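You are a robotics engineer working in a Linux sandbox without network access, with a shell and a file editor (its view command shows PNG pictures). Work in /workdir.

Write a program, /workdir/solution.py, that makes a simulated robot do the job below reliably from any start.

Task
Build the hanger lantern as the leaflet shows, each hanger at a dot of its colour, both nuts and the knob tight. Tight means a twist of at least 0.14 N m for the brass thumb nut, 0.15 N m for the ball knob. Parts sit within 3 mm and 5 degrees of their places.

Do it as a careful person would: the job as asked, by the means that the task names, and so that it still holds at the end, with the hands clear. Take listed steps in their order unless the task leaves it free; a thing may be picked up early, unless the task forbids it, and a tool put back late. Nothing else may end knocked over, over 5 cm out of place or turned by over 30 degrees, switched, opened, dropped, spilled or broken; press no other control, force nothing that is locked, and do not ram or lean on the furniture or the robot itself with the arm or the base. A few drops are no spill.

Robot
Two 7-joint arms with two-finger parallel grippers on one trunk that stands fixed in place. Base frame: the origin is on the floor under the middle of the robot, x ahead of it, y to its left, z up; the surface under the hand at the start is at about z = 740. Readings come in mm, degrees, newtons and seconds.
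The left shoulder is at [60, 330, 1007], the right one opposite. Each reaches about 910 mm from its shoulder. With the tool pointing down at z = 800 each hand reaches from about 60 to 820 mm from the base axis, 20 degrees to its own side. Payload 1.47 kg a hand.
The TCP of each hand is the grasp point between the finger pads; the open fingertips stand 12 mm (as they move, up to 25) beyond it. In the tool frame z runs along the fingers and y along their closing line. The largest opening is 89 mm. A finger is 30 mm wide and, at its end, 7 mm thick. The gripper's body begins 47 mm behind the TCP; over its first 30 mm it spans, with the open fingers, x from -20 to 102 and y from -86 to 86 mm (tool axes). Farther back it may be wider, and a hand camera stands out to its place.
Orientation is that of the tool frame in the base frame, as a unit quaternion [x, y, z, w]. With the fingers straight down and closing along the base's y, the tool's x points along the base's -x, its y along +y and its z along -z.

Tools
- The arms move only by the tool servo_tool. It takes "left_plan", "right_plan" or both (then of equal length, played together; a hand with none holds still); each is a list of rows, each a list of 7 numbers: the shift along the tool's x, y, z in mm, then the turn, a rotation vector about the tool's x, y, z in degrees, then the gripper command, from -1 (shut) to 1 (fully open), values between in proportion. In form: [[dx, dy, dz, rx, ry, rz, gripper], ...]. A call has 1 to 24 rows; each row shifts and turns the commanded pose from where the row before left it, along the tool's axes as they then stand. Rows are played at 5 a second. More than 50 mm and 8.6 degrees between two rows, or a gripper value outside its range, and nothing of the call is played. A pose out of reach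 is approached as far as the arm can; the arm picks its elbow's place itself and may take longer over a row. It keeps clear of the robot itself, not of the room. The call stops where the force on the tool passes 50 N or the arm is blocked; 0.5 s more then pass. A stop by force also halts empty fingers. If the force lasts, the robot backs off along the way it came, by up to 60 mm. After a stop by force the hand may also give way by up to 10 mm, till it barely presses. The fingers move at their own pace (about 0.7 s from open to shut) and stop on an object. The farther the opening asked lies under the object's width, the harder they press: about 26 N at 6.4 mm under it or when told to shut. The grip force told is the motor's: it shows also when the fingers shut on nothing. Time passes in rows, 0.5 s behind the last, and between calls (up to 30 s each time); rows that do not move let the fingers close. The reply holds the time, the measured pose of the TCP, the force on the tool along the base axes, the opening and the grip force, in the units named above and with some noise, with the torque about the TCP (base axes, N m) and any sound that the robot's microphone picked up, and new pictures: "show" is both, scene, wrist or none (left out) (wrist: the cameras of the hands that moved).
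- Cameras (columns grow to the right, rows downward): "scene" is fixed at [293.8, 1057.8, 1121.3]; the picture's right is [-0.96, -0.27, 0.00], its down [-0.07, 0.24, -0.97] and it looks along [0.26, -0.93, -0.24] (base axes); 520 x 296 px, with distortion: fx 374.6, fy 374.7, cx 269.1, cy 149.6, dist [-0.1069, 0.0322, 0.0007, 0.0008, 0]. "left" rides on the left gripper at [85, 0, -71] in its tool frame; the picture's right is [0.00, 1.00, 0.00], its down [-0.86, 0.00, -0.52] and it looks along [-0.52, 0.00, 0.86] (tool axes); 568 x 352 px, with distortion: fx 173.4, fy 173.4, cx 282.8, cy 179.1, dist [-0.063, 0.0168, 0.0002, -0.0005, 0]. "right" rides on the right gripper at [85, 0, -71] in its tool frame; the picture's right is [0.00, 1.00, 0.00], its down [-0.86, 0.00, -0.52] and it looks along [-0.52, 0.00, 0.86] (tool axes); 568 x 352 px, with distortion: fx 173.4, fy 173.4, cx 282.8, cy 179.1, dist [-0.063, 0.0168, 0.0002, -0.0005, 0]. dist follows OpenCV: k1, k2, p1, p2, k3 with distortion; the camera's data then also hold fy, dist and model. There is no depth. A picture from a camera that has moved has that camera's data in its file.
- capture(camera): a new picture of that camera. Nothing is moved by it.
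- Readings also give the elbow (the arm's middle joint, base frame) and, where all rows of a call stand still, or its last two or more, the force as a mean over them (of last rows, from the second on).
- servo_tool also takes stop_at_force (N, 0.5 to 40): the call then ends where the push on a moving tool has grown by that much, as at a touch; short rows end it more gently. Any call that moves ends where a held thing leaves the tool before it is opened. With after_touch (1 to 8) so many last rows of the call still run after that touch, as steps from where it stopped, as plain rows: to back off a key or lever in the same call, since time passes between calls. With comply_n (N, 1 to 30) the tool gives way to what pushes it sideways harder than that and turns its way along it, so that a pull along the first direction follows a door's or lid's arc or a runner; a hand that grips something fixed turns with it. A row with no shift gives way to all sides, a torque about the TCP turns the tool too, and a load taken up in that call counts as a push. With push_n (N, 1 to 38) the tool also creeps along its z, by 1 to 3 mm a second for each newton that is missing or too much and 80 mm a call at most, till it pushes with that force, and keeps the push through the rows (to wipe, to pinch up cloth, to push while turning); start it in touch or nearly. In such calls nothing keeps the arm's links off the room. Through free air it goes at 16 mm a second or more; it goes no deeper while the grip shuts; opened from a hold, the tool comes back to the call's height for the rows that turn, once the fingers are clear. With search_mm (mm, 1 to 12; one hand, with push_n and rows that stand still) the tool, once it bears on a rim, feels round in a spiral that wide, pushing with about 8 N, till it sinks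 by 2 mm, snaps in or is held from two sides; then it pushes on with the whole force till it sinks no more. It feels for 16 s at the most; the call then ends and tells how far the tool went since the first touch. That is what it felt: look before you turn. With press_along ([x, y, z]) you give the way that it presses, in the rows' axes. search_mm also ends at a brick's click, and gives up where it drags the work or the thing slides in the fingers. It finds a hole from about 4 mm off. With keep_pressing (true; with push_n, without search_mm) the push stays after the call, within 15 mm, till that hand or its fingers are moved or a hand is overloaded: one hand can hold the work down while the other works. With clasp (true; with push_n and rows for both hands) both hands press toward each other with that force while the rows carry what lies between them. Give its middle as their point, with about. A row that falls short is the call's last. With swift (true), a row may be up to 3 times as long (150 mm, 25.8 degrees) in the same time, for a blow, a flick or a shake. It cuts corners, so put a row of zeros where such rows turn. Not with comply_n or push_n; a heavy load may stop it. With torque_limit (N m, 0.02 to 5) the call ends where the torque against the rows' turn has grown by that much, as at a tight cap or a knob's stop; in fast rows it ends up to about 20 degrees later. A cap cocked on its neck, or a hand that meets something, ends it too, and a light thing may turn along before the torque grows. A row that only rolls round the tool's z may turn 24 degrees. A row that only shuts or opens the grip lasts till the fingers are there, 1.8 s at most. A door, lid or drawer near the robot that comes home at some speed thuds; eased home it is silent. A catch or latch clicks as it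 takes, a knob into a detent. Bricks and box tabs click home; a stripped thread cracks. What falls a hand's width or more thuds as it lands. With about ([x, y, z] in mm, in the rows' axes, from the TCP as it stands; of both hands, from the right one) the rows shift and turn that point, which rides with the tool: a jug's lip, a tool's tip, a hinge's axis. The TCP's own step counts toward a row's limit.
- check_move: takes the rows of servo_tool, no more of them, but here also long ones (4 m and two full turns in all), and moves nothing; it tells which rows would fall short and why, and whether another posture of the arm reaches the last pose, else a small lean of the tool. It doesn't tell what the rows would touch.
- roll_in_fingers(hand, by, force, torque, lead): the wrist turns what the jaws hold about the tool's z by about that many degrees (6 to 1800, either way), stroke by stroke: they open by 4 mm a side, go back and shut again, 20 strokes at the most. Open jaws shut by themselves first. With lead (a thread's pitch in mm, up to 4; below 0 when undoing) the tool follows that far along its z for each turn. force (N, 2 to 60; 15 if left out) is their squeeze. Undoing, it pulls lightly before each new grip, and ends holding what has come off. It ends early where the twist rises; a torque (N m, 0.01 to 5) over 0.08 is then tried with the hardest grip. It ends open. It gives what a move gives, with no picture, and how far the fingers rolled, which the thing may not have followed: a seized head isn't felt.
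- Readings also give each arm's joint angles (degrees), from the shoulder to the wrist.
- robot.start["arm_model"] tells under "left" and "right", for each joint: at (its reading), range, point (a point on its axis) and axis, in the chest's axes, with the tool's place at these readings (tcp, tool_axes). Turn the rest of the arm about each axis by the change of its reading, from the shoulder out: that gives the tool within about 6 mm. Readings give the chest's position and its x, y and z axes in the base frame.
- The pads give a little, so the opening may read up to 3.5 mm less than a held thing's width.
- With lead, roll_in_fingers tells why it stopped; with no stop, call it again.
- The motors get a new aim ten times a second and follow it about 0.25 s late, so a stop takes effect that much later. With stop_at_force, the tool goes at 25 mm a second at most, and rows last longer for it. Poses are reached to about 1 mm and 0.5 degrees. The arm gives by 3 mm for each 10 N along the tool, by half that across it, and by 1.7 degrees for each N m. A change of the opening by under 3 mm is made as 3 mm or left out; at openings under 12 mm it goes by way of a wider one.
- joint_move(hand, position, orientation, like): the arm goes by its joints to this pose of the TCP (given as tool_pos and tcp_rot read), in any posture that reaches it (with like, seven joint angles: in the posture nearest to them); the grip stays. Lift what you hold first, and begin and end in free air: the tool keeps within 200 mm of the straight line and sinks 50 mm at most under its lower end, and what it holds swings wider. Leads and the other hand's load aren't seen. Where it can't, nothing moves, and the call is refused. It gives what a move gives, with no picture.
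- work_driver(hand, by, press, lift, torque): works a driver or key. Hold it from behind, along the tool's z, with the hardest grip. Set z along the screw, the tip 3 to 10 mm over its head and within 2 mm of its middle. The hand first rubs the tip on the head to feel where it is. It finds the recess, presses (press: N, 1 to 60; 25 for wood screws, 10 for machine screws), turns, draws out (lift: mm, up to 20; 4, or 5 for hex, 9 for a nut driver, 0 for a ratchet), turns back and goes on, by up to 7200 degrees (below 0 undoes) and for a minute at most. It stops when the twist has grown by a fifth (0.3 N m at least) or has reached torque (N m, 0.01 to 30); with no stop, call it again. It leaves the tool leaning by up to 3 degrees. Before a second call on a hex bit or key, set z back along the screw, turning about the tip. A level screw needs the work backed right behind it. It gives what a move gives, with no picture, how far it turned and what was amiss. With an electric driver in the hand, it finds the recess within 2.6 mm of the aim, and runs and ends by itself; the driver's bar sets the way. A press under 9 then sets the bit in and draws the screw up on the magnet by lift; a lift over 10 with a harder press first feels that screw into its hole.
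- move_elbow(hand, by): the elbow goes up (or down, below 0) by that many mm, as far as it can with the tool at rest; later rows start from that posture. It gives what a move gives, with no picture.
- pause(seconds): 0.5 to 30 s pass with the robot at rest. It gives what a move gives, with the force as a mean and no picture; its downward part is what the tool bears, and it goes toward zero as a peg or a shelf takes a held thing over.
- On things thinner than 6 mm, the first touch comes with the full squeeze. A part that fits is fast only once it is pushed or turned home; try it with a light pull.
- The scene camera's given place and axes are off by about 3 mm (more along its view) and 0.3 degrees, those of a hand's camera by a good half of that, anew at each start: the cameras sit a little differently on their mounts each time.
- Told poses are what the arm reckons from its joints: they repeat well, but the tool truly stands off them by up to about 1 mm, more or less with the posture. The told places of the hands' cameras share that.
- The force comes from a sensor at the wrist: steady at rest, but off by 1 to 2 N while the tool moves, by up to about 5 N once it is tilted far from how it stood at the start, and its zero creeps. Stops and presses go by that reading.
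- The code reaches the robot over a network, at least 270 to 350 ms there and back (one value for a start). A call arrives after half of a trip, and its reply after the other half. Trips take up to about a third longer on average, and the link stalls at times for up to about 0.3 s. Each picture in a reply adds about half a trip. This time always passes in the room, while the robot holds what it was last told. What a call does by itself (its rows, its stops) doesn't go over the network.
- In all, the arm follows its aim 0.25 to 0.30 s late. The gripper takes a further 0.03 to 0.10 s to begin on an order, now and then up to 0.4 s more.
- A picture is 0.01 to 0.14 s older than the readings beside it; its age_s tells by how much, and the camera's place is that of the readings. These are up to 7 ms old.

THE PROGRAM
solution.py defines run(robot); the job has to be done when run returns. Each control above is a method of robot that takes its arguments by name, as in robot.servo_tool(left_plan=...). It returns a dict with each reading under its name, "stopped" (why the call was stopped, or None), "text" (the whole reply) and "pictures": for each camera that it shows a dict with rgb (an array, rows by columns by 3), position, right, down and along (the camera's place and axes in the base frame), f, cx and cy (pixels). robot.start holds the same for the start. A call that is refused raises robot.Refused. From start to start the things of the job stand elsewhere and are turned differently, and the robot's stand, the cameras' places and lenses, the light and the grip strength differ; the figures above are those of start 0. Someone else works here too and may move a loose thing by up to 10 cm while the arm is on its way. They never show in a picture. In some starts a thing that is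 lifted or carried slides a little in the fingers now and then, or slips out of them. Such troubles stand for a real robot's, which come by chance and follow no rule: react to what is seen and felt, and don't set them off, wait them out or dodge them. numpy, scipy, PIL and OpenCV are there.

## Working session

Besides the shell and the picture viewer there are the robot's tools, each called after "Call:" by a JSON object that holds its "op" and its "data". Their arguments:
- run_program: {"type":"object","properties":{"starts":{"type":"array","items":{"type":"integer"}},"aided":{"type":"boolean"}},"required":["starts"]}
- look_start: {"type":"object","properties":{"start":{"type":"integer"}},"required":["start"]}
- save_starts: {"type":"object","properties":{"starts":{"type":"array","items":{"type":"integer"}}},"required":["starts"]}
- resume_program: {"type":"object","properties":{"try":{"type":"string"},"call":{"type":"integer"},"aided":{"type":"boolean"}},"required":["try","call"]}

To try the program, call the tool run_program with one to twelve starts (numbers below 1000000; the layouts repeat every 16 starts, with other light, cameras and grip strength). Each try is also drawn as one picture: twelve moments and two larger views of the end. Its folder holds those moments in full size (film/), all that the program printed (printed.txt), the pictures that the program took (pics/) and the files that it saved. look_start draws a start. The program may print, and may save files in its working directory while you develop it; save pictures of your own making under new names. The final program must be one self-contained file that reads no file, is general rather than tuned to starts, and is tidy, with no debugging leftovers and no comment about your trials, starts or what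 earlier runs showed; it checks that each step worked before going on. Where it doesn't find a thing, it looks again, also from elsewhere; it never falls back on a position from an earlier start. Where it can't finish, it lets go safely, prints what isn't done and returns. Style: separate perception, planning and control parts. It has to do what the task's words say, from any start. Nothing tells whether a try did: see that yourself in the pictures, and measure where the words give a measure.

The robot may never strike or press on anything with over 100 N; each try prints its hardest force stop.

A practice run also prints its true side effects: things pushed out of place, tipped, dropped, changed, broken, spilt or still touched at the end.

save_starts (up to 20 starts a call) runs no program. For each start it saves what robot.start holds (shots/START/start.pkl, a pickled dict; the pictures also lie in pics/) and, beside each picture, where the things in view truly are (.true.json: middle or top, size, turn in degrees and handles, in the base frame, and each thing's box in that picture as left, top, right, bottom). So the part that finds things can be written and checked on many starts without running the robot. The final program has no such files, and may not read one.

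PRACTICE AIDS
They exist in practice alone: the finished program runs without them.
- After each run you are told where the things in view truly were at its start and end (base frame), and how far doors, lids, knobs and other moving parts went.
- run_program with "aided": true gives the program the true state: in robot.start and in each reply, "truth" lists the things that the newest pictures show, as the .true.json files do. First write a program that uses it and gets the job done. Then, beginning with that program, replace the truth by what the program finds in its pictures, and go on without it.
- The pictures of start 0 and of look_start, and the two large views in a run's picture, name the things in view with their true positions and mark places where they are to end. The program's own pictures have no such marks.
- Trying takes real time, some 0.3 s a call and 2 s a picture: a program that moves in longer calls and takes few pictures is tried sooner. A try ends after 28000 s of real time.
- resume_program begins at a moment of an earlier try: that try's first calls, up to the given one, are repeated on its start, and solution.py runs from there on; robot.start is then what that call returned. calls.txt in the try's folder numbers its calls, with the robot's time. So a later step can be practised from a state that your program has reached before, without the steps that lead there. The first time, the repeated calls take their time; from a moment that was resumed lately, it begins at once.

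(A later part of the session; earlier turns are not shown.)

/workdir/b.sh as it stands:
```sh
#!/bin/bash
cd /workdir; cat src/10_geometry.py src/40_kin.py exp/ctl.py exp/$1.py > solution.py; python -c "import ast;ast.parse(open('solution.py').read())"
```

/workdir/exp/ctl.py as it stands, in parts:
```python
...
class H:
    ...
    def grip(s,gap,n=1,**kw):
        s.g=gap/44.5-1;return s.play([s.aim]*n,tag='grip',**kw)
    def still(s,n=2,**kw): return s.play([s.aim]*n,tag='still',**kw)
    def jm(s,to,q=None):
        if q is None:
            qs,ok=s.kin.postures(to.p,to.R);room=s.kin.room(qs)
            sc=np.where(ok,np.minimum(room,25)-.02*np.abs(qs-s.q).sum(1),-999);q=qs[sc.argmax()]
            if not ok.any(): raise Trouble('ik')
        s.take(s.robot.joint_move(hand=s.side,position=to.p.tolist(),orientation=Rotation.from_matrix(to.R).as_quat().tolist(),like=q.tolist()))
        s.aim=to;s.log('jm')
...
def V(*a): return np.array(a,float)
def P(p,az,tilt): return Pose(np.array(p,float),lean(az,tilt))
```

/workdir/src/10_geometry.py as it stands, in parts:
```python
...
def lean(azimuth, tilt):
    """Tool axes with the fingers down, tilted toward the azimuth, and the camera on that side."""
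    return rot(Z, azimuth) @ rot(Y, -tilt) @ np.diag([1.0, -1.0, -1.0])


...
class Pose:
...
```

Call:
{"op": "resume_program", "data": {"try": "009_start0", "call": 88, "aided": true}}

```text
start 0: the program ran to its end; ended at 356 s after 46 calls; force stops 0; side effects: none; picture: runs/011_start0/film.png
truly, at the start (base frame, mm): battery candle middle [425.0, 74.0, 799.0], turned -23.0 degrees; frosted sleeve middle [667.0, 210.0, 816.0], turned -90.0 degrees; wooden bead middle [405.0, 138.0, 757.0], turned 82.0 degrees; wooden bead middle [381.0, 244.0, 757.0], turned -171.0 degrees; slotted disc middle [434.0, 399.0, 790.0], turned -18.0 degrees; yellow hanger middle [453.0, -220.0, 877.0], turned 0.0 degrees; teal hanger middle [453.0, -275.0, 877.0], turned 0.0 degrees; yellow hanger middle [453.0, -330.0, 877.0], turned 0.0 degrees; teal hanger middle [453.0, -385.0, 877.0], turned 0.0 degrees; yellow hanger middle [593.0, -220.0, 877.0], turned 0.0 degrees; teal hanger middle [593.0, -275.0, 877.0], turned 0.0 degrees; yellow hanger middle [593.0, -330.0, 877.0], turned 0.0 degrees; teal hanger middle [593.0, -385.0, 877.0], turned 0.0 degrees; tin lid middle [642.0, 353.0, 766.0], turned -90.0 degrees; brass thumb nut middle [506.0, 222.0, 755.0], turned 137.0 degrees; brass thumb nut middle [464.0, 144.0, 755.0], turned -61.0 degrees
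truly, at the end (base frame, mm): frosted sleeve middle [567.0, 6.0, 838.0], turned -113.0 degrees; wooden bead middle [567.0, 51.0, 963.0], turned -172.0 degrees; slotted disc middle [567.0, 6.0, 1004.0], turned -91.0 degrees; yellow hanger middle [453.0, -220.0, 877.0], turned 0.0 degrees; teal hanger middle [453.0, -275.0, 877.0], turned 0.0 degrees; yellow hanger middle [453.0, -330.0, 877.0], turned 0.0 degrees; teal hanger middle [453.0, -385.0, 877.0], turned 0.0 degrees; yellow hanger middle [593.0, -220.0, 877.0], turned 0.0 degrees; teal hanger middle [593.0, -275.0, 877.0], turned 0.0 degrees; yellow hanger middle [593.0, -330.0, 877.0], turned 0.0 degrees; teal hanger middle [593.0, -385.0, 877.0], turned 0.0 degrees; tin lid middle [642.0, 353.0, 766.0], turned -90.0 degrees; brass thumb nut middle [568.0, 52.0, 986.0], turned 172.0 degrees; brass thumb nut middle [464.0, 144.0, 755.0], turned -61.0 degrees; ball knob middle [585.0, 178.0, 764.0], turned 95.0 degrees; lantern base middle [568.0, 6.0, 870.0], turned -91.0 degrees
1, 75, 109] t 334.4
l tight p [ 567.8   51.3 1005.3] err [-0.1  0.3 -0.1] [-0.2 -0.2  0.2] F [-0.3 -0.1 -0.3] T [-0.01, -0.06, 0.04] gap 19.7 q [25, 21, 5, 84, -1, 75, 106] t 336.0
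l tight p [ 567.8   51.3 1005.3] err [-0.1  0.3 -0.1] [-0.2 -0.1  0.3] F [-0.4 -0.1 -0.3] T [0.01, -0.08, 0.04] gap 19.7 q [25, 21, 5, 84, -2, 75, 103] t 337.7
l tight p [ 567.8   51.3 1005.3] err [-0.1  0.3 -0.1] [-0.2 -0.1  0.4] F [-0.4  0.   0. ] T [0.01, -0.1, 0.05] gap 19.7 q [24, 21, 5, 84, -2, 75, 100] t 339.3
l tight p [ 567.8   51.3 1005.3] err [-0.1  0.3 -0.1] [-0.3 -0.2  0.3] F [-0.8  0.   0. ] T [0.06, -0.15, 0.05] gap 19.7 q [24, 21, 6, 84, -2, 75, 97] t 341.0
l tight p [ 567.8   51.3 1005.3] err [-0.1  0.3 -0.1] [-0.2 -0.1  0.2] F [-0.4 -0.3 -0.2] T [0.04, -0.09, 0.07] gap 19.7 q [24, 21, 6, 84, -2, 75, 94] t 342.6
l tight p [ 567.8   51.3 1005.3] err [-0.1  0.3 -0.1] [-0.2 -0.2  0.2] F [-0.5 -0.2 -0.2] T [0.05, -0.12, 0.06] gap 19.7 q [24, 21, 6, 84, -2, 75, 91] t 344.3
l tight p [ 567.8   51.3 1005.3] err [-0.1  0.3 -0.1] [-0.2 -0.2  0.5] F [-0.7  0.1 -0.1] T [0.01, -0.11, 0.06] gap 19.7 q [23, 21, 7, 84, -2, 75, 89] t 346.0
l tight p [ 567.8   51.3 1005.3] err [-0.1  0.3 -0.1] [-0.1 -0.3  0.4] F [-0.7 -0.1 -0.2] T [0.04, -0.12, 0.07] gap 19.7 q [23, 21, 7, 84, -2, 75, 86] t 347.6
l tight p [ 567.8   51.3 1005.3] err [-0.1  0.3 -0.1] [-0.3 -0.2  0.3] F [-0.5  0.1 -0.1] T [-0.01, -0.09, 0.06] gap 19.7 q [23, 21, 8, 84, -2, 75, 83] t 349.3
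l tight p [ 567.9   51.3 1005.3] err [ 0.   0.3 -0.1] [-0.1 -0.3  0.2] F [-0.7  0.   0.1] T [0.0, -0.09, 0.07] gap 19.7 q [22, 21, 8, 84, -3, 75, 80] t 351.0
l tight p [ 567.9   51.3 1005.3] err [ 0.   0.3 -0.1] [-0.2 -0.3  0.3] F [-0.6 -0.1 -0.2] T [0.04, -0.11, 0.06] gap 19.7 q [22, 21, 8, 84, -3, 75, 77] t 352.6
    truth brass thumb nut [568.0, 52.0, 986.0] 172.0 0 [979.0, 992.0]
    truth brass thumb nut [464.0, 144.0, 755.0] -61.0 0 [749.0, 761.0]
l grip p [ 567.9   51.3 1005.2] err [ 0.   0.3 -0.2] [-0.2 -0.2  0.3] F [-0.5 -0.2 -0.1] T [0.04, -0.09, 0.0] gap 29.6 q [22, 21, 8, 84, -3, 75, 77] t 354.3
l go p [ 567.6   51.5 1054.4] err [-0.3  0.5 -1. ] [-0.2 -0.2  0.3] F [-0.5 -0.3 -0.3] T [0.05, -0.09, 0.0] gap 29.6 q [22, 21, 8, 75, -3, 84, 77] t 355.6
    truth slotted disc [567.0, 6.0, 1004.0] -91.0 0 [971.0, 1037.0]
    truth brass thumb nut [568.0, 52.0, 986.0] 172.0 0 [980.0, 992.0]
    truth brass thumb nut [464.0, 144.0, 755.0] -61.0 0 [749.0, 761.0]
    truth lantern base [568.0, 6.0, 870.0] -91.0 0 [749.0, 991.0]
```

```bash
cd /workdir; cut -c1-260 runs/011_start0/printed.txt | sed -E 's/ err \[[^]]*\]//; s/ q \[[^]]*,/ q7/'
```

```text
l go p [ 566.4   50.9 1054. ] [0. 0. 0.] F [-0.4 -0.2 -0.5] T [0.05, -0.09, 0.01] gap 29.6 q7 -57] t 251.6
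l jm p [ 567.3   51.4 1050.8] [ 0.2  0.2 -0.1] F [ 0.1 -0.2  0. ] T [0.04, -0.01, 0.0] gap 29.6 q7 169] t 257.0
l go p [ 567.4   51.2 1010.9] [ 0.2  0.2 -0.1] F [-0.1 -0.1  0. ] T [0.03, -0.04, 0.01] gap 29.6 q7 168] t 258.5
l stroke p [ 567.5   50.7 1010.9] [-0.   0.3  0.2] F [-0.5 -0.2  0.1] T [0.06, -0.09, -0.01] gap 25.5 q7 168] t 262.6
l stroke p [ 567.2   50.7 1010.4] [-0.1  0.   0.4] F [-0.4 -0.1 -0.2] T [0.05, -0.09, 0.01] gap 26.1 q7 168] t 266.4
l stroke p [ 568.    51.3 1009.9] [0.  0.  0.3] F [-0.4 -0.1 -0.3] T [0.05, -0.09, 0.0] gap 26.1 q7 169] t 270.7
l stroke p [ 567.6   50.6 1008.7] [ 0.2 -0.1  0.3] F [-0.8  0.  -0.4] T [0.01, -0.13, 0.01] gap 25.5 q7 169] t 274.5
l stroke p [ 567.8   51.1 1009.1] [-0.   0.3  0.1] F [-0.8 -0.2 -0.4] T [0.05, -0.14, 0.0] gap 25.5 q7 168] t 278.8
l stroke p [ 567.8   51.1 1007.4] [-0.1  0.1  0.1] F [-0.7  0.  -0.1] T [0.01, -0.12, -0.01] gap 26.1 q7 168] t 282.9
l stroke p [ 568.    50.8 1007.3] [-0.2  0.1  0.4] F [-0.5 -0.2 -0.3] T [0.05, -0.1, -0.01] gap 25.5 q7 168] t 286.9
l stroke p [ 567.4   51.  1006.7] [-0.2  0.1  0.1] F [-0.3 -0.1  0. ] T [0.02, -0.06, 0.0] gap 25.5 q7 169] t 291.2
l stroke p [ 568.1   50.7 1006.5] [ 0.1 -0.   0.4] F [-0.5 -0.4  0. ] T [0.06, -0.08, 0.01] gap 25.5 q7 169] t 295.0
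l stroke p [ 567.6   50.8 1006.4] [-0.  -0.1  0.4] F [-0.5  0.1 -0.1] T [0.01, -0.09, 0.0] gap 25.5 q7 168] t 298.9
l stroke p [ 567.6   50.4 1005.6] [-0.  -0.1  0.2] F [-0.5 -0.1 -0.2] T [0.03, -0.09, 0.0] gap 25.5 q7 169] t 302.8
l stroke p [ 567.6   50.9 1005.2] [-0.1  0.   0.1] F [-0.4 -0.3  0. ] T [0.06, -0.09, 0.0] gap 25.5 q7 168] t 307.4
l stroke p [ 567.9   51.  1005.4] [ -0.2   0.1 -29.9] F [-0.4 -0.3 -0.2] T [-0.02, -0.01, -0.05] gap 19.7 q7 139] t 309.2 stopped in row 4 (left hand): the torque grew by the amount asked; the commanded pose is now th
    truth brass thumb nut [568.0, 52.0, 986.0] -129.0 0 [980.0, 992.0]
    truth brass thumb nut [464.0, 144.0, 755.0] -61.0 0 [749.0, 761.0]
real 143.17268800735474
l still p [ 567.9   51.1 1005.4] [ 0.1 -0.1  0. ] F [-0.6 -0.6  0.1] T [0.08, -0.06, 0.01] gap 19.7 q7 139] t 311.1
l back p [ 567.7   51.1 1005.4] [0. 0. 0.] F [-0.6  0.2 -0.1] T [0.03, -0.08, -0.02] gap 19.7 q7 147] t 312.8
l tight p [ 567.7   51.2 1005.4] [ 0.  0. -0.] F [-0.9 -0.2 -0.4] T [0.05, -0.16, 0.02] gap 19.7 q7 144] t 314.4
l tight p [ 567.7   51.2 1005.4] [0.  0.  0.1] F [-0.6 -0.3  0. ] T [0.04, -0.08, 0.04] gap 19.7 q7 141] t 316.1
l tight p [ 567.7   51.2 1005.4] [-0.1 -0.1  0.3] F [-0.7 -0.4 -0.3] T [0.06, -0.11, 0.01] gap 19.7 q7 138] t 317.7
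l tight p [ 567.7   51.2 1005.4] [-0.1 -0.1 -0. ] F [-0.7 -0.2 -0.2] T [0.09, -0.13, 0.01] gap 19.7 q7 135] t 319.4
l tight p [ 567.7   51.2 1005.4] [-0.1 -0.1  0.2] F [-0.4  0.   0. ] T [0.05, -0.06, 0.05] gap 19.7 q7 132] t 321.1
l tight p [ 567.7   51.2 1005.3] [-0.1 -0.1  0.1] F [-0.5 -0.1 -0.3] T [0.06, -0.07, 0.02] gap 19.7 q7 129] t 322.7
l tight p [ 567.7   51.1 1005.3] [-0.1 -0.1  0.4] F [-0.5 -0.1  0. ] T [0.03, -0.07, 0.06] gap 19.7 q7 127] t 324.4
l tight p [ 567.7   51.2 1005.3] [-0.1 -0.1  0.3] F [-0.6 -0.4 -0.1] T [0.04, -0.09, 0.12] gap 19.7 q7 124] t 326.0
l tight p [ 567.7   51.3 1005.3] [-0.  -0.   0.3] F [-0.7 -0.2  0. ] T [0.05, -0.11, 0.08] gap 19.7 q7 121] t 327.7
l tight p [ 567.8   51.3 1005.3] [-0.  -0.2  0.1] F [-0.5 -0.1 -0.1] T [0.06, -0.08, 0.04] gap 19.7 q7 118] t 329.4
l tight p [ 567.8   51.3 1005.3] [-0.2 -0.2 -0.1] F [-0.3  0.   0. ] T [0.04, -0.07, 0.04] gap 19.7 q7 114] t 331.0
l tight p [ 567.8   51.3 1005.3] [-0.2 -0.2  0.3] F [-0.4 -0.2 -0.4] T [0.06, -0.06, 0.06] gap 19.7 q7 112] t 332.7
l tight p [ 567.8   51.3 1005.3] [-0.1 -0.2  0.3] F [-0.5 -0.2 -0.4] T [0.03, -0.08, 0.05] gap 19.7 q7 109] t 334.4
l tight p [ 567.8   51.3 1005.3] [-0.2 -0.2  0.2] F [-0.3 -0.1 -0.3] T [-0.01, -0.06, 0.04] gap 19.7 q7 106] t 336.0
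l tight p [ 567.8   51.3 1005.3] [-0.2 -0.1  0.3] F [-0.4 -0.1 -0.3] T [0.01, -0.08, 0.04] gap 19.7 q7 103] t 337.7
l tight p [ 567.8   51.3 1005.3] [-0.2 -0.1  0.4] F [-0.4  0.   0. ] T [0.01, -0.1, 0.05] gap 19.7 q7 100] t 339.3
l tight p [ 567.8   51.3 1005.3] [-0.3 -0.2  0.3] F [-0.8  0.   0. ] T [0.06, -0.15, 0.05] gap 19.7 q7 97] t 341.0
l tight p [ 567.8   51.3 1005.3] [-0.2 -0.1  0.2] F [-0.4 -0.3 -0.2] T [0.04, -0.09, 0.07] gap 19.7 q7 94] t 342.6
l tight p [ 567.8   51.3 1005.3] [-0.2 -0.2  0.2] F [-0.5 -0.2 -0.2] T [0.05, -0.12, 0.06] gap 19.7 q7 91] t 344.3
l tight p [ 567.8   51.3 1005.3] [-0.2 -0.2  0.5] F [-0.7  0.1 -0.1] T [0.01, -0.11, 0.06] gap 19.7 q7 89] t 346.0
l tight p [ 567.8   51.3 1005.3] [-0.1 -0.3  0.4] F [-0.7 -0.1 -0.2] T [0.04, -0.12, 0.07] gap 19.7 q7 86] t 347.6
l tight p [ 567.8   51.3 1005.3] [-0.3 -0.2  0.3] F [-0.5  0.1 -0.1] T [-0.01, -0.09, 0.06] gap 19.7 q7 83] t 349.3
l tight p [ 567.9   51.3 1005.3] [-0.1 -0.3  0.2] F [-0.7  0.   0.1] T [0.0, -0.09, 0.07] gap 19.7 q7 80] t 351.0
l tight p [ 567.9   51.3 1005.3] [-0.2 -0.3  0.3] F [-0.6 -0.1 -0.2] T [0.04, -0.11, 0.06] gap 19.7 q7 77] t 352.6
    truth brass thumb nut [568.0, 52.0, 986.0] 172.0 0 [979.0, 992.0]
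    truth brass thumb nut [464.0, 144.0, 755.0] -61.0 0 [749.0, 761.0]
l grip p [ 567.9   51.3 1005.2] [-0.2 -0.2  0.3] F [-0.5 -0.2 -0.1] T [0.04, -0.09, 0.0] gap 29.6 q7 77] t 354.3
l go p [ 567.6   51.5 1054.4] [-0.2 -0.2  0.3] F [-0.5 -0.3 -0.3] T [0.05, -0.09, 0.0] gap 29.6 q7 77] t 355.6
    truth slotted disc [567.0, 6.0, 1004.0] -91.0 0 [971.0, 1037.0]
    truth brass thumb nut [568.0, 52.0, 986.0] 172.0 0 [980.0, 992.0]
    truth brass thumb nut [464.0, 144.0, 755.0] -61.0 0 [749.0, 761.0]
    truth lantern base [568.0, 6.0, 870.0] -91.0 0 [749.0, 991.0]
```

```bash
cd /workdir
cat > exp/e4.py <<'E'
import json,time
def run(robot):
    t0=time.time();print(time.ctime())
    L=H(robot,'left');R=H(robot,'right')
    tr=robot.start['truth'];h=[t['centre'] for t in tr if 'hanger' in t['name']]
    B=V(min(c[0] for c in h)+114,max(c[1] for c in h)+224,0)
    def cam(c,az,t=30):
        Rr=lean(az,t);return Pose(B+np.array(c,float)-Rr@[85,0,-71],Rr)
    R.jm(P([380,-230,1120],20,0));R.grip(0,show='wrist')
    L.jm(P([430,150,1100],-30,10));L.grip(45,show='wrist');L.g=-1
    for c in ([-170,190,1060],[-170,350,1060],[10,350,1060],[10,190,1060]):
        L.jm(cam(c,0));L.still(1,show='wrist')
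    L.jm(P([400,330,1100],0,10))
    for c in ([-190,-300,1170],[-50,-260,1170]):
        R.jm(cam(c,0));R.still(1,show='wrist')
    R.grip(28,show='wrist')
    print(time.ctime(),time.time()-t0)
E
./b.sh e4
```

```text
(no output)
```

Call:
{"op": "run_program", "data": {"starts": [1,2,4,5,6,7,8,10,11,13,14,15], "aided": true}}

```text
start 1: the program ran to its end; ended at 42 s after 18 calls; force stops 0; side effects: none; picture: runs/012_start1/film.png
truly, at the start (base frame, mm): battery candle middle [340.0, 73.0, 799.0], turned 90.0 degrees; frosted sleeve middle [617.0, 210.0, 816.0], turned -90.0 degrees; wooden bead middle [477.0, 164.0, 757.0], turned 107.0 degrees; wooden bead middle [357.0, 169.0, 757.0], turned -78.0 degrees; slotted disc middle [417.0, 353.0, 790.0], turned -90.0 degrees; yellow hanger middle [403.0, -220.0, 877.0], turned 0.0 degrees; teal hanger middle [403.0, -275.0, 877.0], turned 0.0 degrees; yellow hanger middle [403.0, -330.0, 877.0], turned 0.0 degrees; teal hanger middle [403.0, -385.0, 877.0], turned 0.0 degrees; yellow hanger middle [543.0, -220.0, 877.0], turned 0.0 degrees; teal hanger middle [543.0, -275.0, 877.0], turned 0.0 degrees; yellow hanger middle [543.0, -330.0, 877.0], turned 0.0 degrees; teal hanger middle [543.0, -385.0, 877.0], turned 0.0 degrees; tin lid middle [592.0, 353.0, 766.0], turned -90.0 degrees; brass thumb nut middle [502.0, 230.0, 755.0], turned -90.0 degrees; brass thumb nut middle [420.0, 160.0, 755.0], turned -176.0 degrees
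truly, at the end (base frame, mm): battery candle middle [340.0, 73.0, 799.0], turned 90.0 degrees; frosted sleeve middle [617.0, 210.0, 816.0], turned -90.0 degrees; wooden bead middle [477.0, 164.0, 757.0], turned 107.0 degrees; wooden bead middle [357.0, 169.0, 757.0], turned -78.0 degrees; slotted disc middle [417.0, 353.0, 790.0], turned -90.0 degrees; yellow hanger middle [403.0, -220.0, 877.0], turned 0.0 degrees; teal hanger middle [403.0, -275.0, 877.0], turned 0.0 degrees; yellow hanger middle [403.0, -330.0, 877.0], turned 0.0 degrees; teal hanger middle [403.0, -385.0, 877.0], turned 0.0 degrees; yellow hanger middle [543.0, -220.0, 877.0], turned 0.0 degrees; teal hanger middle [543.0, -275.0, 877.0], turned 0.0 degrees; yellow hanger middle [543.0, -330.0, 877.0], turned 0.0 degrees; teal hanger middle [543.0, -385.0, 877.0], turned 0.0 degrees; tin lid middle [592.0, 353.0, 766.0], turned -90.0 degrees; brass thumb nut middle [502.0, 230.0, 755.0], turned -90.0 degrees; brass thumb nut middle [420.0, 160.0, 755.0], turned -176.0 degrees
 429.7  150.4 1100.1] err [-0.3  0.4  0.1] [ 0.2 -0.   0.2] F [ 0.3 -0.3  0.1] T [0.05, 0.05, 0.01] gap 89.0 q [24, -21, 1, 119, 1, 72, -5] t 9.3
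l grip p [ 429.8  149.9 1099.8] err [-0.2 -0.1 -0.2] [ 0.3 -0.   0.1] F [ 0.2 -0.3  0. ] T [0.05, 0.03, 0.0] gap 45.1 q [24, -21, 1, 119, 1, 72, -5] t 10.8
l jm p [309.2 194.  956. ] err [ 0.3  0.  -0. ] [ 0.1 -0.1 -0.1] F [ 0.2 -0.3 -0.1] T [0.06, 0.04, 0.03] gap 45.1 q [58, -26, -1, 148, 144, -47, -100] t 14.8
l still p [309.  194.2 956. ] err [ 0.1  0.2 -0. ] [ 0.2 -0.   0.1] F [ 0.2 -0.1  0.1] T [0.05, 0.06, 0.02] gap 0.0 q [58, -26, -1, 148, 144, -47, -100] t 16.3
l jm p [308.7 354.1 956. ] err [-0.2  0.1 -0. ] [ 0.1 -0.   0. ] F [ 0.4 -0.1 -0.2] T [0.04, 0.05, 0.0] gap 0.0 q [-16, -85, 8, 180, 17, 56, -19] t 24.2
l still p [308.8 354.1 956. ] err [-0.1  0.1 -0. ] [ 0.1 -0.   0. ] F [ 0.2 -0.1 -0.1] T [0.03, 0.02, 0.0] gap 0.0 q [-16, -85, 8, 180, 17, 56, -19] t 25.3
l jm p [489.5 354.  956.3] err [0.6 0.  0.3] [-0.2  0.2 -0.1] F [ 0.4 -0.1 -0.2] T [0.05, 0.05, 0.02] gap 0.0 q [-3, -24, 0, 154, 5, 20, -7] t 27.7
l still p [489.  353.9 956.5] err [ 0.1 -0.1  0.5] [0.  0.1 0. ] F [ 0.3 -0.4 -0.3] T [0.06, 0.03, 0.03] gap 0.0 q [-3, -24, 0, 154, 5, 20, -7] t 28.8
l jm p [488.8 193.5 956.9] err [-0.1 -0.5  0.9] [ 0.1 -0.  -0.1] F [ 0.5 -0.3 -0.1] T [0.05, 0.07, 0.03] gap 0.0 q [18, -18, 2, 148, -24, 23, 39] t 30.9
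l still p [488.8 193.8 955.7] err [-0.1 -0.2 -0.3] [ 0.1 -0.  -0.1] F [ 0.2 -0.3 -0.2] T [0.06, 0.03, 0.02] gap 0.0 q [18, -18, 2, 149, -24, 23, 38] t 31.9
l jm p [ 399.6  330.3 1100.6] err [-0.4  0.3  0.6] [-0.  -0.3  0.1] F [ 0.4 -0.3  0.2] T [0.05, 0.1, 0.01] gap 0.0 q [0, -35, 0, 129, 0, 76, 0] t 34.1
r jm p [ 289.1 -296.  1065.9] err [ 0.2  0.  -0.1] [-0.1 -0.2 -0.3] F [0.3 0.5 0.9] T [-0.08, 0.12, -0.02] gap 0.0 q [15, -80, 0, 161, -8, 71, 16] t 36.3
r still p [ 289.2 -296.  1066.3] err [0.3 0.  0.3] [-0.1 -0.1 -0.1] F [0.3 0.4 0.9] T [-0.07, 0.13, -0.02] gap 0.0 q [15, -80, 0, 160, -8, 71, 16] t 37.4
r jm p [ 429.6 -255.9 1066. ] err [ 0.7  0.1 -0. ] [-0.1 -0.1 -0.1] F [0.2 0.4 1. ] T [-0.07, 0.12, -0.02] gap 0.0 q [13, -43, 1, 148, -9, 46, 19] t 39.6
r still p [ 429.3 -256.  1066. ] err [ 0.4  0.  -0. ] [-0.1 -0.1 -0.1] F [0.4 0.1 0.9] T [-0.04, 0.12, 0.0] gap 0.0 q [13, -43, 1, 148, -9, 46, 19] t 40.6
r grip p [ 429.4 -256.  1066.1] err [0.5 0.  0.1] [-0.1 -0.1 -0.1] F [0.2 0.1 0.7] T [-0.04, 0.09, 0.0] gap 28.2 q [13, -43, 1, 148, -9, 46, 19] t 42.0
Wed Dec 30 02:32:32 2026 45.58017921447754

start 2: the program ran to its end; ended at 36 s after 18 calls; force stops 0; side effects: none; picture: runs/012_start2/film.png
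truly, at the start (base frame, mm): battery candle middle [439.0, 295.0, 799.0], turned -178.0 degrees; frosted sleeve middle [707.0, 233.0, 816.0], turned 88.0 degrees; wooden bead middle [489.0, 195.0, 757.0], turned -24.0 degrees; wooden bead middle [437.0, 164.0, 757.0], turned -97.0 degrees; slotted disc middle [488.0, 476.0, 790.0], turned -153.0 degrees; yellow hanger middle [503.0, -170.0, 877.0], turned 0.0 degrees; teal hanger middle [503.0, -225.0, 877.0], turned 0.0 degrees; yellow hanger middle [503.0, -280.0, 877.0], turned 0.0 degrees; teal hanger middle [503.0, -335.0, 877.0], turned 0.0 degrees; yellow hanger middle [643.0, -170.0, 877.0], turned 0.0 degrees; teal hanger middle [643.0, -225.0, 877.0], turned 0.0 degrees; yellow hanger middle [643.0, -280.0, 877.0], turned 0.0 degrees; teal hanger middle [643.0, -335.0, 877.0], turned 0.0 degrees; tin lid middle [715.0, 396.0, 766.0], turned 178.0 degrees; brass thumb nut middle [583.0, 306.0, 755.0], turned 113.0 degrees; brass thumb nut middle [542.0, 185.0, 755.0], turned -79.0 degrees
truly, at the end (base frame, mm): battery candle middle [439.0, 295.0, 799.0], turned -178.0 degrees; frosted sleeve middle [707.0, 233.0, 816.0], turned 88.0 degrees; wooden bead middle [489.0, 195.0, 757.0], turned -24.0 degrees; wooden bead middle [437.0, 164.0, 757.0], turned -97.0 degrees; slotted disc middle [488.0, 476.0, 790.0], turned -153.0 degrees; yellow hanger middle [503.0, -170.0, 877.0], turned 0.0 degrees; teal hanger middle [503.0, -225.0, 877.0], turned 0.0 degrees; yellow hanger middle [503.0, -280.0, 877.0], turned 0.0 degrees; teal hanger middle [503.0, -335.0, 877.0], turned 0.0 degrees; yellow hanger middle [643.0, -170.0, 877.0], turned 0.0 degrees; teal hanger middle [643.0, -225.0, 877.0],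 turned 0.0 degrees; yellow hanger middle [643.0, -280.0, 877.0], turned 0.0 degrees; teal hanger middle [643.0, -335.0, 877.0], turned 0.0 degrees; tin lid middle [715.0, 396.0, 766.0], turned 178.0 degrees; brass thumb nut middle [583.0, 306.0, 755.0], turned 113.0 degrees; brass thumb nut middle [542.0, 185.0, 755.0], turned -79.0 degrees
0.2  0.2  0.4] [-0.1 -0.2  0.2] F [ 0.1  0.  -0.3] T [0.0, 0.01, 0.01] gap 88.8 q [23, -21, 2, 119, 2, 72, -5] t 9.6
l grip p [ 429.6  150.2 1100.4] err [-0.4  0.2  0.4] [ 0.  -0.1  0.1] F [-0.2  0.1 -0.3] T [-0.02, -0.03, 0.01] gap 45.2 q [23, -21, 2, 119, 2, 72, -5] t 11.0
l jm p [408.4 244.3 955.7] err [-0.5  0.3 -0.3] [ 0.1 -0.3  0. ] F [-0.1  0.2  0.1] T [-0.03, 0.0, -0.01] gap 45.2 q [16, -41, 0, 165, -18, 28, 30] t 13.2
l still p [408.7 244.1 956.1] err [-0.2  0.1  0.1] [ 0.1 -0.1  0. ] F [-0.1  0.2 -0.1] T [-0.03, -0.03, 0.0] gap 0.0 q [16, -41, 0, 165, -18, 28, 30] t 14.6
l jm p [409.2 404.  956.1] err [0.3 0.  0.1] [-0.2 -0.1 -0.2] F [-0.3  0.  -0.2] T [-0.01, -0.06, 0.01] gap 0.0 q [-14, -42, 0, 166, 15, 28, -26] t 16.9
l still p [409.2 403.8 955.9] err [ 0.3 -0.2 -0.1] [-0.1 -0.1 -0. ] F [-0.3  0.  -0.3] T [0.0, -0.07, 0.01] gap 0.0 q [-14, -42, 0, 166, 15, 28, -26] t 17.9
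l jm p [588.9 403.9 955.8] err [ 0.  -0.1 -0.2] [-0.1 -0.1 -0. ] F [-0.2  0.2  0. ] T [-0.03, -0.03, -0.01] gap 0.0 q [-11, -3, 3, 134, 13, 19, -20] t 20.7
l still p [589.  403.8 956. ] err [ 0.1 -0.2 -0. ] [-0.1 -0.1 -0. ] F [ 0.   0.3 -0.3] T [-0.04, -0.03, -0.01] gap 0.0 q [-11, -3, 3, 134, 13, 19, -20] t 22.6
l jm p [588.7 243.7 955.9] err [-0.2 -0.3 -0.1] [ 0.  -0.1  0. ] F [-0.3  0.3  0. ] T [-0.05, -0.05, -0.02] gap 0.0 q [-5, -2, 15, 134, -13, 19, 21] t 24.6
l still p [588.7 243.9 955.9] err [-0.2 -0.1 -0.1] [-0.1 -0.1 -0. ] F [-0.5  0.3 -0.2] T [-0.04, -0.09, 0.0] gap 0.0 q [-5, -2, 15, 134, -13, 19, 21] t 25.6
l jm p [ 399.6  330.  1100.9] err [-0.4  0.   0.9] [-0.  -0.3  0.2] F [-0.2  0.3 -0.2] T [-0.04, -0.03, 0.01] gap 0.0 q [-1, -35, 1, 129, 0, 76, 0] t 27.9
r jm p [ 389.  -245.9 1066.4] err [0.1 0.1 0.4] [-0.   0.1  0.1] F [ 0.5 -0.6  0. ] T [0.06, 0.07, 0.03] gap 0.0 q [19, -51, 1, 152, -11, 52, 24] t 29.8
r still p [ 389.2 -245.8 1066. ] err [ 0.3  0.2 -0. ] [0.1 0.1 0.1] F [ 0.5 -0.4  0.2] T [0.04, 0.09, 0.02] gap 0.0 q [19, -51, 1, 152, -11, 52, 24] t 30.8
r jm p [ 529.3 -205.8 1065.9] err [ 0.4  0.2 -0.1] [-0.   0.2  0.1] F [ 0.5 -0.3  0. ] T [0.02, 0.08, 0.0] gap 0.0 q [16, -19, 1, 131, -13, 40, 25] t 32.8
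r still p [ 529.1 -205.9 1066.3] err [0.2 0.1 0.3] [-0.   0.1  0.1] F [ 0.4 -0.3  0.1] T [0.03, 0.07, 0.02] gap 0.0 q [16, -19, 1, 131, -13, 40, 25] t 33.9
r grip p [ 529.1 -205.9 1066.3] err [0.2 0.1 0.3] [-0.   0.1  0.1] F [ 0.5 -0.4  0. ] T [0.05, 0.07, 0.02] gap 28.1 q [16, -19, 1, 131, -13, 40, 25] t 35.5
Wed Dec 30 02:31:54 2026 41.04746651649475

start 4: the program ran to its end; ended at 36 s after 18 calls; force stops 0; side effects: none; picture: runs/012_start4/film.png
truly, at the start (base frame, mm): battery candle middle [518.0, 336.0, 799.0], turned 83.0 degrees; frosted sleeve middle [820.0, 299.0, 816.0], turned 79.0 degrees; wooden bead middle [571.0, 351.0, 757.0], turned -70.0 degrees; wooden bead middle [502.0, 199.0, 757.0], turned 101.0 degrees; slotted disc middle [567.0, 453.0, 790.0], turned -90.0 degrees; yellow hanger middle [553.0, -120.0, 877.0], turned 0.0 degrees; teal hanger middle [553.0, -175.0, 877.0], turned 0.0 degrees; yellow hanger middle [553.0, -230.0, 877.0], turned 0.0 degrees; teal hanger middle [553.0, -285.0, 877.0], turned 0.0 degrees; yellow hanger middle [693.0, -120.0, 877.0], turned 0.0 degrees; teal hanger middle [693.0, -175.0, 877.0], turned 0.0 degrees; yellow hanger middle [693.0, -230.0, 877.0], turned 0.0 degrees; teal hanger middle [693.0, -285.0, 877.0], turned 0.0 degrees; tin lid middle [742.0, 453.0, 766.0], turned -90.0 degrees; brass thumb nut middle [638.0, 314.0, 755.0], turned 170.0 degrees; brass thumb nut middle [564.0, 254.0, 755.0], turned -76.0 degrees
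truly, at the end (base frame, mm): battery candle middle [518.0, 336.0, 799.0], turned 83.0 degrees; frosted sleeve middle [820.0, 299.0, 816.0], turned 79.0 degrees; wooden bead middle [571.0, 351.0, 757.0], turned -70.0 degrees; wooden bead middle [502.0, 199.0, 757.0], turned 101.0 degrees; slotted disc middle [567.0, 453.0, 790.0], turned -90.0 degrees; yellow hanger middle [553.0, -120.0, 877.0], turned 0.0 degrees; teal hanger middle [553.0, -175.0, 877.0], turned 0.0 degrees; yellow hanger middle [553.0, -230.0, 877.0], turned 0.0 degrees; teal hanger middle [553.0, -285.0, 877.0], turned 0.0 degrees; yellow hanger middle [693.0, -120.0, 877.0], turned 0.0 degrees; teal hanger middle [693.0, -175.0, 877.0], turned 0.0 degrees; yellow hanger middle [693.0, -230.0, 877.0], turned 0.0 degrees; teal hanger middle [693.0, -285.0, 877.0], turned 0.0 degrees; tin lid middle [742.0, 453.0, 766.0], turned -90.0 degrees; brass thumb nut middle [638.0, 314.0, 755.0], turned 170.0 degrees; brass thumb nut middle [564.0, 254.0, 755.0], turned -76.0 degrees
1100.3] err [-0.5  0.2  0.3] [-0.  -0.3  0.1] F [0.  0.  0.2] T [0.0, 0.01, 0.0] gap 88.8 q [24, -21, 2, 119, 1, 72, -5] t 9.3
l grip p [ 429.4  150.4 1100.2] err [-0.6  0.4  0.2] [-0.  -0.3 -0. ] F [-0.1  0.1  0.3] T [-0.01, -0.02, 0.0] gap 44.8 q [24, -21, 2, 119, 1, 72, -5] t 10.8
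l jm p [458.9 293.9 955.8] err [ 0.  -0.1 -0.2] [0.1 0.2 0. ] F [ 0.   0.6 -0.3] T [-0.07, -0.02, -0.04] gap 44.8 q [5, -30, 0, 159, -7, 22, 12] t 13.0
l still p [458.9 293.9 955.7] err [ 0.  -0.1 -0.3] [0.  0.1 0. ] F [ 0.   0.7 -0.3] T [-0.07, -0.02, -0.04] gap 0.0 q [5, -30, 0, 159, -7, 22, 12] t 14.5
l jm p [459.  453.9 955.9] err [ 0.1 -0.1 -0.1] [-0.1  0.1 -0.1] F [-0.1  0.6 -0.3] T [-0.06, -0.04, -0.04] gap 0.0 q [-18, -26, -1, 154, 22, 24, -37] t 16.7
l still p [459.  453.8 955.9] err [ 0.1 -0.2 -0.1] [ 0.   0.1 -0.1] F [ 0.   0.5 -0.4] T [-0.05, -0.03, -0.04] gap 0.0 q [-18, -26, -1, 154, 22, 24, -37] t 17.9
l jm p [637.6 454.8 955.7] err [-1.3  0.8 -0.3] [ 0.   0.1 -0.1] F [ 0.2  0.6 -0.4] T [-0.06, -0.02, -0.04] gap 0.0 q [-15, 8, 2, 121, 16, 23, -26] t 20.6
l still p [638.9 453.8 956.1] err [ 0.  -0.2  0.1] [ 0.   0.1 -0.1] F [ 0.2  0.4 -0.5] T [-0.04, -0.02, -0.03] gap 0.0 q [-15, 8, 2, 121, 16, 23, -26] t 22.4
l jm p [638.8 293.6 955.8] err [-0.1 -0.4 -0.2] [-0.1  0.1 -0.1] F [-0.3  0.8 -0.3] T [-0.09, -0.07, -0.05] gap 0.0 q [0, 5, 4, 125, -6, 20, 9] t 24.5
l still p [638.8 293.8 955.8] err [-0.1 -0.2 -0.2] [-0.1  0.1 -0. ] F [ 0.   0.7 -0.4] T [-0.08, -0.04, -0.05] gap 0.0 q [0, 5, 4, 125, -6, 20, 8] t 25.6
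l jm p [ 400.   330.4 1100.4] err [0.  0.4 0.4] [ 0.1  0.  -0.1] F [ 0.1  0.1 -0.1] T [-0.02, 0.02, -0.01] gap 0.0 q [1, -35, -1, 129, -1, 76, 0] t 27.9
r jm p [ 439.  -196.  1065.8] err [ 0.1  0.  -0.2] [-0.1 -0.   0.1] F [0. 0. 0.] T [-0.04, 0.01, 0.03] gap 0.0 q [24, -36, 1, 143, -16, 46, 33] t 29.8
r still p [ 439.1 -196.  1066.1] err [0.2 0.  0.1] [-0.1 -0.   0.1] F [ 0.1 -0.1  0. ] T [-0.04, 0.01, 0.03] gap 0.0 q [24, -36, 1, 143, -16, 46, 33] t 30.9
r jm p [ 578.9 -156.4 1066. ] err [ 0.  -0.4 -0. ] [-0.1  0.1  0.1] F [0.2 0.1 0.6] T [-0.05, 0.06, 0.01] gap 0.0 q [21, -7, 0, 119, -16, 41, 31] t 32.8
r still p [ 578.8 -156.2 1066.2] err [-0.1 -0.2  0.2] [-0.1 -0.   0.1] F [0.4 0.  0.4] T [-0.05, 0.08, 0.02] gap 0.0 q [21, -7, 0, 119, -16, 41, 31] t 33.9
r grip p [ 578.8 -156.2 1066.2] err [-0.1 -0.2  0.2] [-0.1 -0.   0.1] F [ 0.3 -0.1  0.4] T [-0.03, 0.07, 0.03] gap 28.0 q [21, -7, 0, 119, -16, 41, 31] t 35.6
Wed Dec 30 02:31:25 2026 40.47555088996887

start 5: the program ran to its end; ended at 45 s after 18 calls; force stops 0; side effects: none; picture: runs/012_start5/film.png
truly, at the start (base frame, mm): battery candle middle [455.0, 201.0, 799.0], turned -87.0 degrees; frosted sleeve middle [701.0, 256.0, 816.0], turned -81.0 degrees; wooden bead middle [451.0, 124.0, 757.0], turned 96.0 degrees; wooden bead middle [359.0, 284.0, 750.0], turned 91.0 degrees; slotted disc middle [421.0, 444.0, 789.0], turned 155.0 degrees; yellow hanger middle [453.0, -170.0, 877.0], turned 0.0 degrees; teal hanger middle [453.0, -225.0, 877.0], turned 0.0 degrees; yellow hanger middle [453.0, -280.0, 877.0], turned 0.0 degrees; teal hanger middle [453.0, -335.0, 877.0], turned 0.0 degrees; yellow hanger middle [593.0, -170.0, 877.0], turned 0.0 degrees; teal hanger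 middle [593.0, -225.0, 877.0], turned 0.0 degrees; yellow hanger middle [593.0, -280.0, 877.0], turned 0.0 degrees; teal hanger middle [593.0, -335.0, 877.0], turned 0.0 degrees; tin lid middle [642.0, 403.0, 766.0], turned -90.0 degrees; brass thumb nut middle [465.0, 310.0, 755.0], turned -26.0 degrees; brass thumb nut middle [495.0, 261.0, 755.0], turned 74.0 degrees
truly, at the end (base frame, mm): battery candle middle [455.0, 201.0, 799.0], turned -87.0 degrees; frosted sleeve middle [701.0, 256.0, 816.0], turned -81.0 degrees; wooden bead middle [451.0, 124.0, 757.0], turned 96.0 degrees; wooden bead middle [359.0, 284.0, 750.0], turned 91.0 degrees; slotted disc middle [421.0, 444.0, 789.0], turned 155.0 degrees; yellow hanger middle [453.0, -170.0, 877.0], turned 0.0 degrees; teal hanger middle [453.0, -225.0, 877.0], turned 0.0 degrees; yellow hanger middle [453.0, -280.0, 877.0], turned 0.0 degrees; teal hanger middle [453.0, -335.0, 877.0], turned 0.0 degrees; yellow hanger middle [593.0, -170.0, 877.0], turned 0.0 degrees; teal hanger middle [593.0, -225.0, 877.0], turned 0.0 degrees; yellow hanger middle [593.0, -280.0, 877.0], turned 0.0 degrees; teal hanger middle [593.0, -335.0, 877.0], turned 0.0 degrees; tin lid middle [642.0, 403.0, 766.0], turned -90.0 degrees; brass thumb nut middle [465.0, 310.0, 755.0], turned -26.0 degrees; brass thumb nut middle [495.0, 261.0, 755.0], turned 74.0 degrees
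 [-0.1  0.   0.1] F [ 0.2  0.1 -0.3] T [-0.02, 0.02, -0.01] gap 88.9 q [26, -21, 0, 119, 1, 72, -5] t 9.4
l grip p [ 430.1  149.7 1099.9] err [ 0.1 -0.3 -0.1] [-0.  0. -0.] F [ 0.3  0.3 -0.5] T [-0.05, 0.03, -0.01] gap 45.1 q [26, -21, 0, 119, 1, 72, -5] t 10.9
l jm p [358.9 244.  955.7] err [ 0.   0.  -0.3] [ 0.1 -0.  -0.2] F [ 0.7  0.3 -0.5] T [-0.04, 0.05, -0.03] gap 45.1 q [35, -25, -1, 145, 152, -38, -127] t 15.1
l still p [358.6 244.  955.6] err [-0.3  0.  -0.4] [ 0.1 -0.  -0.2] F [ 0.5 -0.1 -0.3] T [0.0, 0.04, 0.01] gap 0.0 q [35, -25, -1, 145, 152, -38, -127] t 16.6
l jm p [358.7 403.8 956. ] err [-0.2 -0.2 -0. ] [-0.2 -0.  -0.1] F [ 0.4  0.1 -0.6] T [-0.02, 0.01, -0.01] gap 0.0 q [-34, -26, 2, 145, -153, -38, 130] t 24.4
l still p [358.8 403.7 956.1] err [-0.1 -0.3  0.1] [-0.2 -0.  -0.1] F [ 0.5 -0.2 -0.6] T [0.02, 0.02, 0.01] gap 0.0 q [-34, -26, 2, 145, -153, -38, 130] t 25.5
l jm p [538.8 404.  955.9] err [-0.1  0.  -0.1] [ 0.1 -0.2  0. ] F [ 0.8  0.1 -0.6] T [-0.02, 0.06, -0.01] gap 0.0 q [-7, -12, -2, 144, 13, 18, -20] t 30.1
l still p [538.9 404.2 956.2] err [0.  0.2 0.2] [ 0.1 -0.3  0. ] F [ 0.6  0.2 -0.4] T [-0.03, 0.05, -0.02] gap 0.0 q [-7, -12, -2, 144, 13, 18, -20] t 31.1
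l jm p [538.9 243.4 956.8] err [ 0.  -0.6  0.8] [-0.1  0.1  0.2] F [ 0.9 -0.1 -0.5] T [0.01, 0.07, 0.0] gap 0.0 q [9, -12, 1, 143, -16, 20, 24] t 33.3
l still p [538.7 243.8 956. ] err [-0.2 -0.2 -0. ] [-0.1  0.1  0.2] F [ 0.6  0.  -0.5] T [-0.01, 0.04, -0.01] gap 0.0 q [9, -12, 1, 143, -15, 20, 24] t 34.4
l jm p [ 399.8  330.7 1100.6] err [-0.2  0.7  0.6] [ 0.2 -0.1  0.1] F [ 0.6 -0.2 -0.4] T [0.02, 0.07, 0.01] gap 0.0 q [0, -35, 0, 129, 0, 76, 0] t 36.8
r jm p [ 338.5 -245.6 1065.8] err [-0.4  0.4 -0.2] [-0.2 -0.1 -0.1] F [0.3 0.2 0.1] T [-0.03, 0.05, -0.01] gap 0.0 q [25, -63, 0, 156, -14, 60, 29] t 38.7
r still p [ 338.5 -245.6 1065.9] err [-0.4  0.4 -0.1] [-0.1 -0.1  0.1] F [0.4 0.  0. ] T [0.0, 0.05, 0.01] gap 0.0 q [25, -63, 0, 156, -14, 60, 29] t 39.8
r jm p [ 479.2 -206.1 1065.9] err [ 0.3 -0.1 -0.1] [-0.1 -0.1 -0. ] F [0.2 0.3 0.2] T [-0.04, 0.04, -0.02] gap 0.0 q [22, -29, -1, 138, -16, 43, 29] t 41.9
r still p [ 479.  -206.2 1065.9] err [ 0.1 -0.2 -0.1] [-0.1 -0.1  0.1] F [0.2 0.2 0.1] T [-0.03, 0.03, -0.01] gap 0.0 q [22, -29, -1, 139, -16, 43, 29] t 43.0
r grip p [ 479.  -206.2 1065.9] err [ 0.1 -0.2 -0.1] [-0.1 -0.1  0.1] F [0.2 0.2 0.1] T [-0.02, 0.03, -0.01] gap 27.9 q [22, -29, -1, 139, -16, 43, 29] t 44.7
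Wed Dec 30 02:31:31 2026 46.550321102142334

start 6: the program ran to its end; ended at 38 s after 18 calls; force stops 0; side effects: none; picture: runs/012_start6/film.png
truly, at the start (base frame, mm): battery candle middle [515.0, 142.0, 799.0], turned -136.0 degrees; frosted sleeve middle [767.0, 160.0, 816.0], turned -90.0 degrees; wooden bead middle [852.0, 120.0, 750.0], turned -94.0 degrees; wooden bead middle [505.0, 58.0, 757.0], turned 160.0 degrees; slotted disc middle [546.0, 316.0, 790.0], turned -90.0 degrees; yellow hanger middle [553.0, -270.0, 877.0], turned 0.0 degrees; teal hanger middle [553.0, -325.0, 877.0], turned 0.0 degrees; yellow hanger middle [553.0, -380.0, 877.0], turned 0.0 degrees; teal hanger middle [553.0, -435.0, 877.0], turned 0.0 degrees; yellow hanger middle [693.0, -270.0, 877.0], turned 0.0 degrees; teal hanger middle [693.0, -325.0, 877.0], turned 0.0 degrees; yellow hanger middle [693.0, -380.0, 877.0], turned 0.0 degrees; teal hanger middle [693.0, -435.0, 877.0], turned 0.0 degrees; tin lid middle [742.0, 303.0, 766.0], turned -90.0 degrees; brass thumb nut middle [583.0, 193.0, 755.0], turned -160.0 degrees; brass thumb nut middle [609.0, 75.0, 755.0], turned 177.0 degrees
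truly, at the end (base frame, mm): battery candle middle [515.0, 142.0, 799.0], turned -136.0 degrees; frosted sleeve middle [767.0, 160.0, 816.0], turned -90.0 degrees; wooden bead middle [852.0, 120.0, 750.0], turned -94.0 degrees; wooden bead middle [505.0, 58.0, 757.0], turned 160.0 degrees; slotted disc middle [546.0, 316.0, 790.0], turned -90.0 degrees; yellow hanger middle [553.0, -270.0, 877.0], turned 0.0 degrees; teal hanger middle [553.0, -325.0, 877.0], turned 0.0 degrees; yellow hanger middle [553.0, -380.0, 877.0], turned 0.0 degrees; teal hanger middle [553.0, -435.0, 877.0], turned 0.0 degrees; yellow hanger middle [693.0, -270.0, 877.0], turned 0.0 degrees; teal hanger middle [693.0, -325.0, 877.0], turned 0.0 degrees; yellow hanger middle [693.0, -380.0, 877.0], turned 0.0 degrees; teal hanger middle [693.0, -435.0, 877.0], turned 0.0 degrees; tin lid middle [742.0, 303.0, 766.0], turned -90.0 degrees; brass thumb nut middle [583.0, 193.0, 755.0], turned -160.0 degrees; brass thumb nut middle [609.0, 75.0, 755.0], turned 177.0 degrees
 -3] t 5.3
l jm p [ 430.   150.2 1100. ] err [0.  0.2 0. ] [-0.1 -0.2  0.2] F [ 0.  -0.2 -0.2] T [0.02, -0.01, 0.01] gap 88.9 q [24, -21, 1, 119, 1, 72, -5] t 9.2
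l grip p [ 430.1  150.1 1100.1] err [0.1 0.1 0.1] [-0.  -0.2  0.1] F [ 0.  -0.2  0.1] T [0.02, 0.01, 0.01] gap 45.4 q [24, -21, 1, 119, 1, 72, -5] t 10.7
l jm p [459.2 143.8 956.3] err [ 0.3 -0.2  0.3] [-0.1  0.1  0.1] F [ 0.3 -0.7  0.5] T [0.08, 0.07, 0.06] gap 45.4 q [26, -20, 2, 148, -29, 27, 51] t 13.1
l still p [459.3 143.9 956.5] err [ 0.4 -0.1  0.5] [-0.1  0.2  0.1] F [ 0.  -0.6  1. ] T [0.07, 0.08, 0.05] gap 0.0 q [26, -20, 2, 148, -29, 27, 51] t 14.6
l jm p [458.4 303.9 955.6] err [-0.5 -0.1 -0.4] [-0.1 -0.  -0. ] F [ 0.  -0.8  0.8] T [0.08, 0.05, 0.05] gap 0.0 q [4, -31, 0, 160, -5, 21, 8] t 16.8
l still p [458.6 303.6 955.6] err [-0.3 -0.4 -0.4] [ 0. -0.  0.] F [ 0.2 -0.8  0.4] T [0.09, 0.05, 0.06] gap 0.0 q [4, -31, 0, 160, -5, 22, 9] t 17.9
l jm p [639.  303.9 956.2] err [ 0.1 -0.1  0.2] [ 0. -0.  0.] F [ 0.  -0.6  0.4] T [0.06, 0.03, 0.05] gap 0.0 q [3, 5, -1, 125, -4, 20, 6] t 20.8
l still p [639.  303.9 956.3] err [ 0.1 -0.1  0.3] [ 0. -0.  0.] F [-0.3 -0.8  0.5] T [0.09, 0.0, 0.07] gap 0.0 q [3, 5, -1, 125, -4, 20, 6] t 21.9
l jm p [638.5 143.5 956.4] err [-0.4 -0.5  0.4] [-0.   0.1  0.1] F [ 0.2 -0.6  0.2] T [0.07, 0.04, 0.05] gap 0.0 q [18, 11, 1, 116, -23, 26, 37] t 24.0
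l still p [639.6 143.9 956.6] err [ 0.7 -0.1  0.6] [-0.1  0.1  0.2] F [-0.3 -0.7  0.3] T [0.08, -0.02, 0.06] gap 0.0 q [18, 11, 1, 116, -22, 26, 37] t 25.9
l jm p [ 400.2  330.6 1099.8] err [ 0.2  0.6 -0.2] [ 0.1 -0.1  0. ] F [ 0.  -0.1  0.1] T [0.02, 0.01, 0.0] gap 0.0 q [0, -35, 0, 129, 0, 76, 0] t 28.5
r jm p [ 439.  -346.2 1066.1] err [ 0.1 -0.2  0.1] [ 0.1  0.3 -0.1] F [-0.1  0.   0. ] T [0.01, -0.03, 0.01] gap 0.0 q [-3, -43, 0, 148, 2, 45, -4] t 30.6
r still p [ 439.  -345.9 1066.2] err [0.1 0.1 0.2] [ 0.   0.2 -0.1] F [-0.3  0.   0.2] T [0.0, -0.04, 0.01] gap 0.0 q [-3, -43, 0, 148, 2, 45, -4] t 31.7
r jm p [ 576.9 -306.4 1066.3] err [-2.  -0.4  0.3] [-0.1 -0.1  0.1] F [-0.3 -0.1  0.6] T [0.02, -0.02, 0.02] gap 0.0 q [2, -13, 1, 126, -2, 37, 5] t 34.3
r still p [ 578.6 -305.9 1066. ] err [-0.3  0.1 -0. ] [-0.1 -0.  -0. ] F [-0.2  0.   0.1] T [0.01, -0.03, 0.01] gap 0.0 q [2, -13, 1, 126, -2, 37, 5] t 36.2
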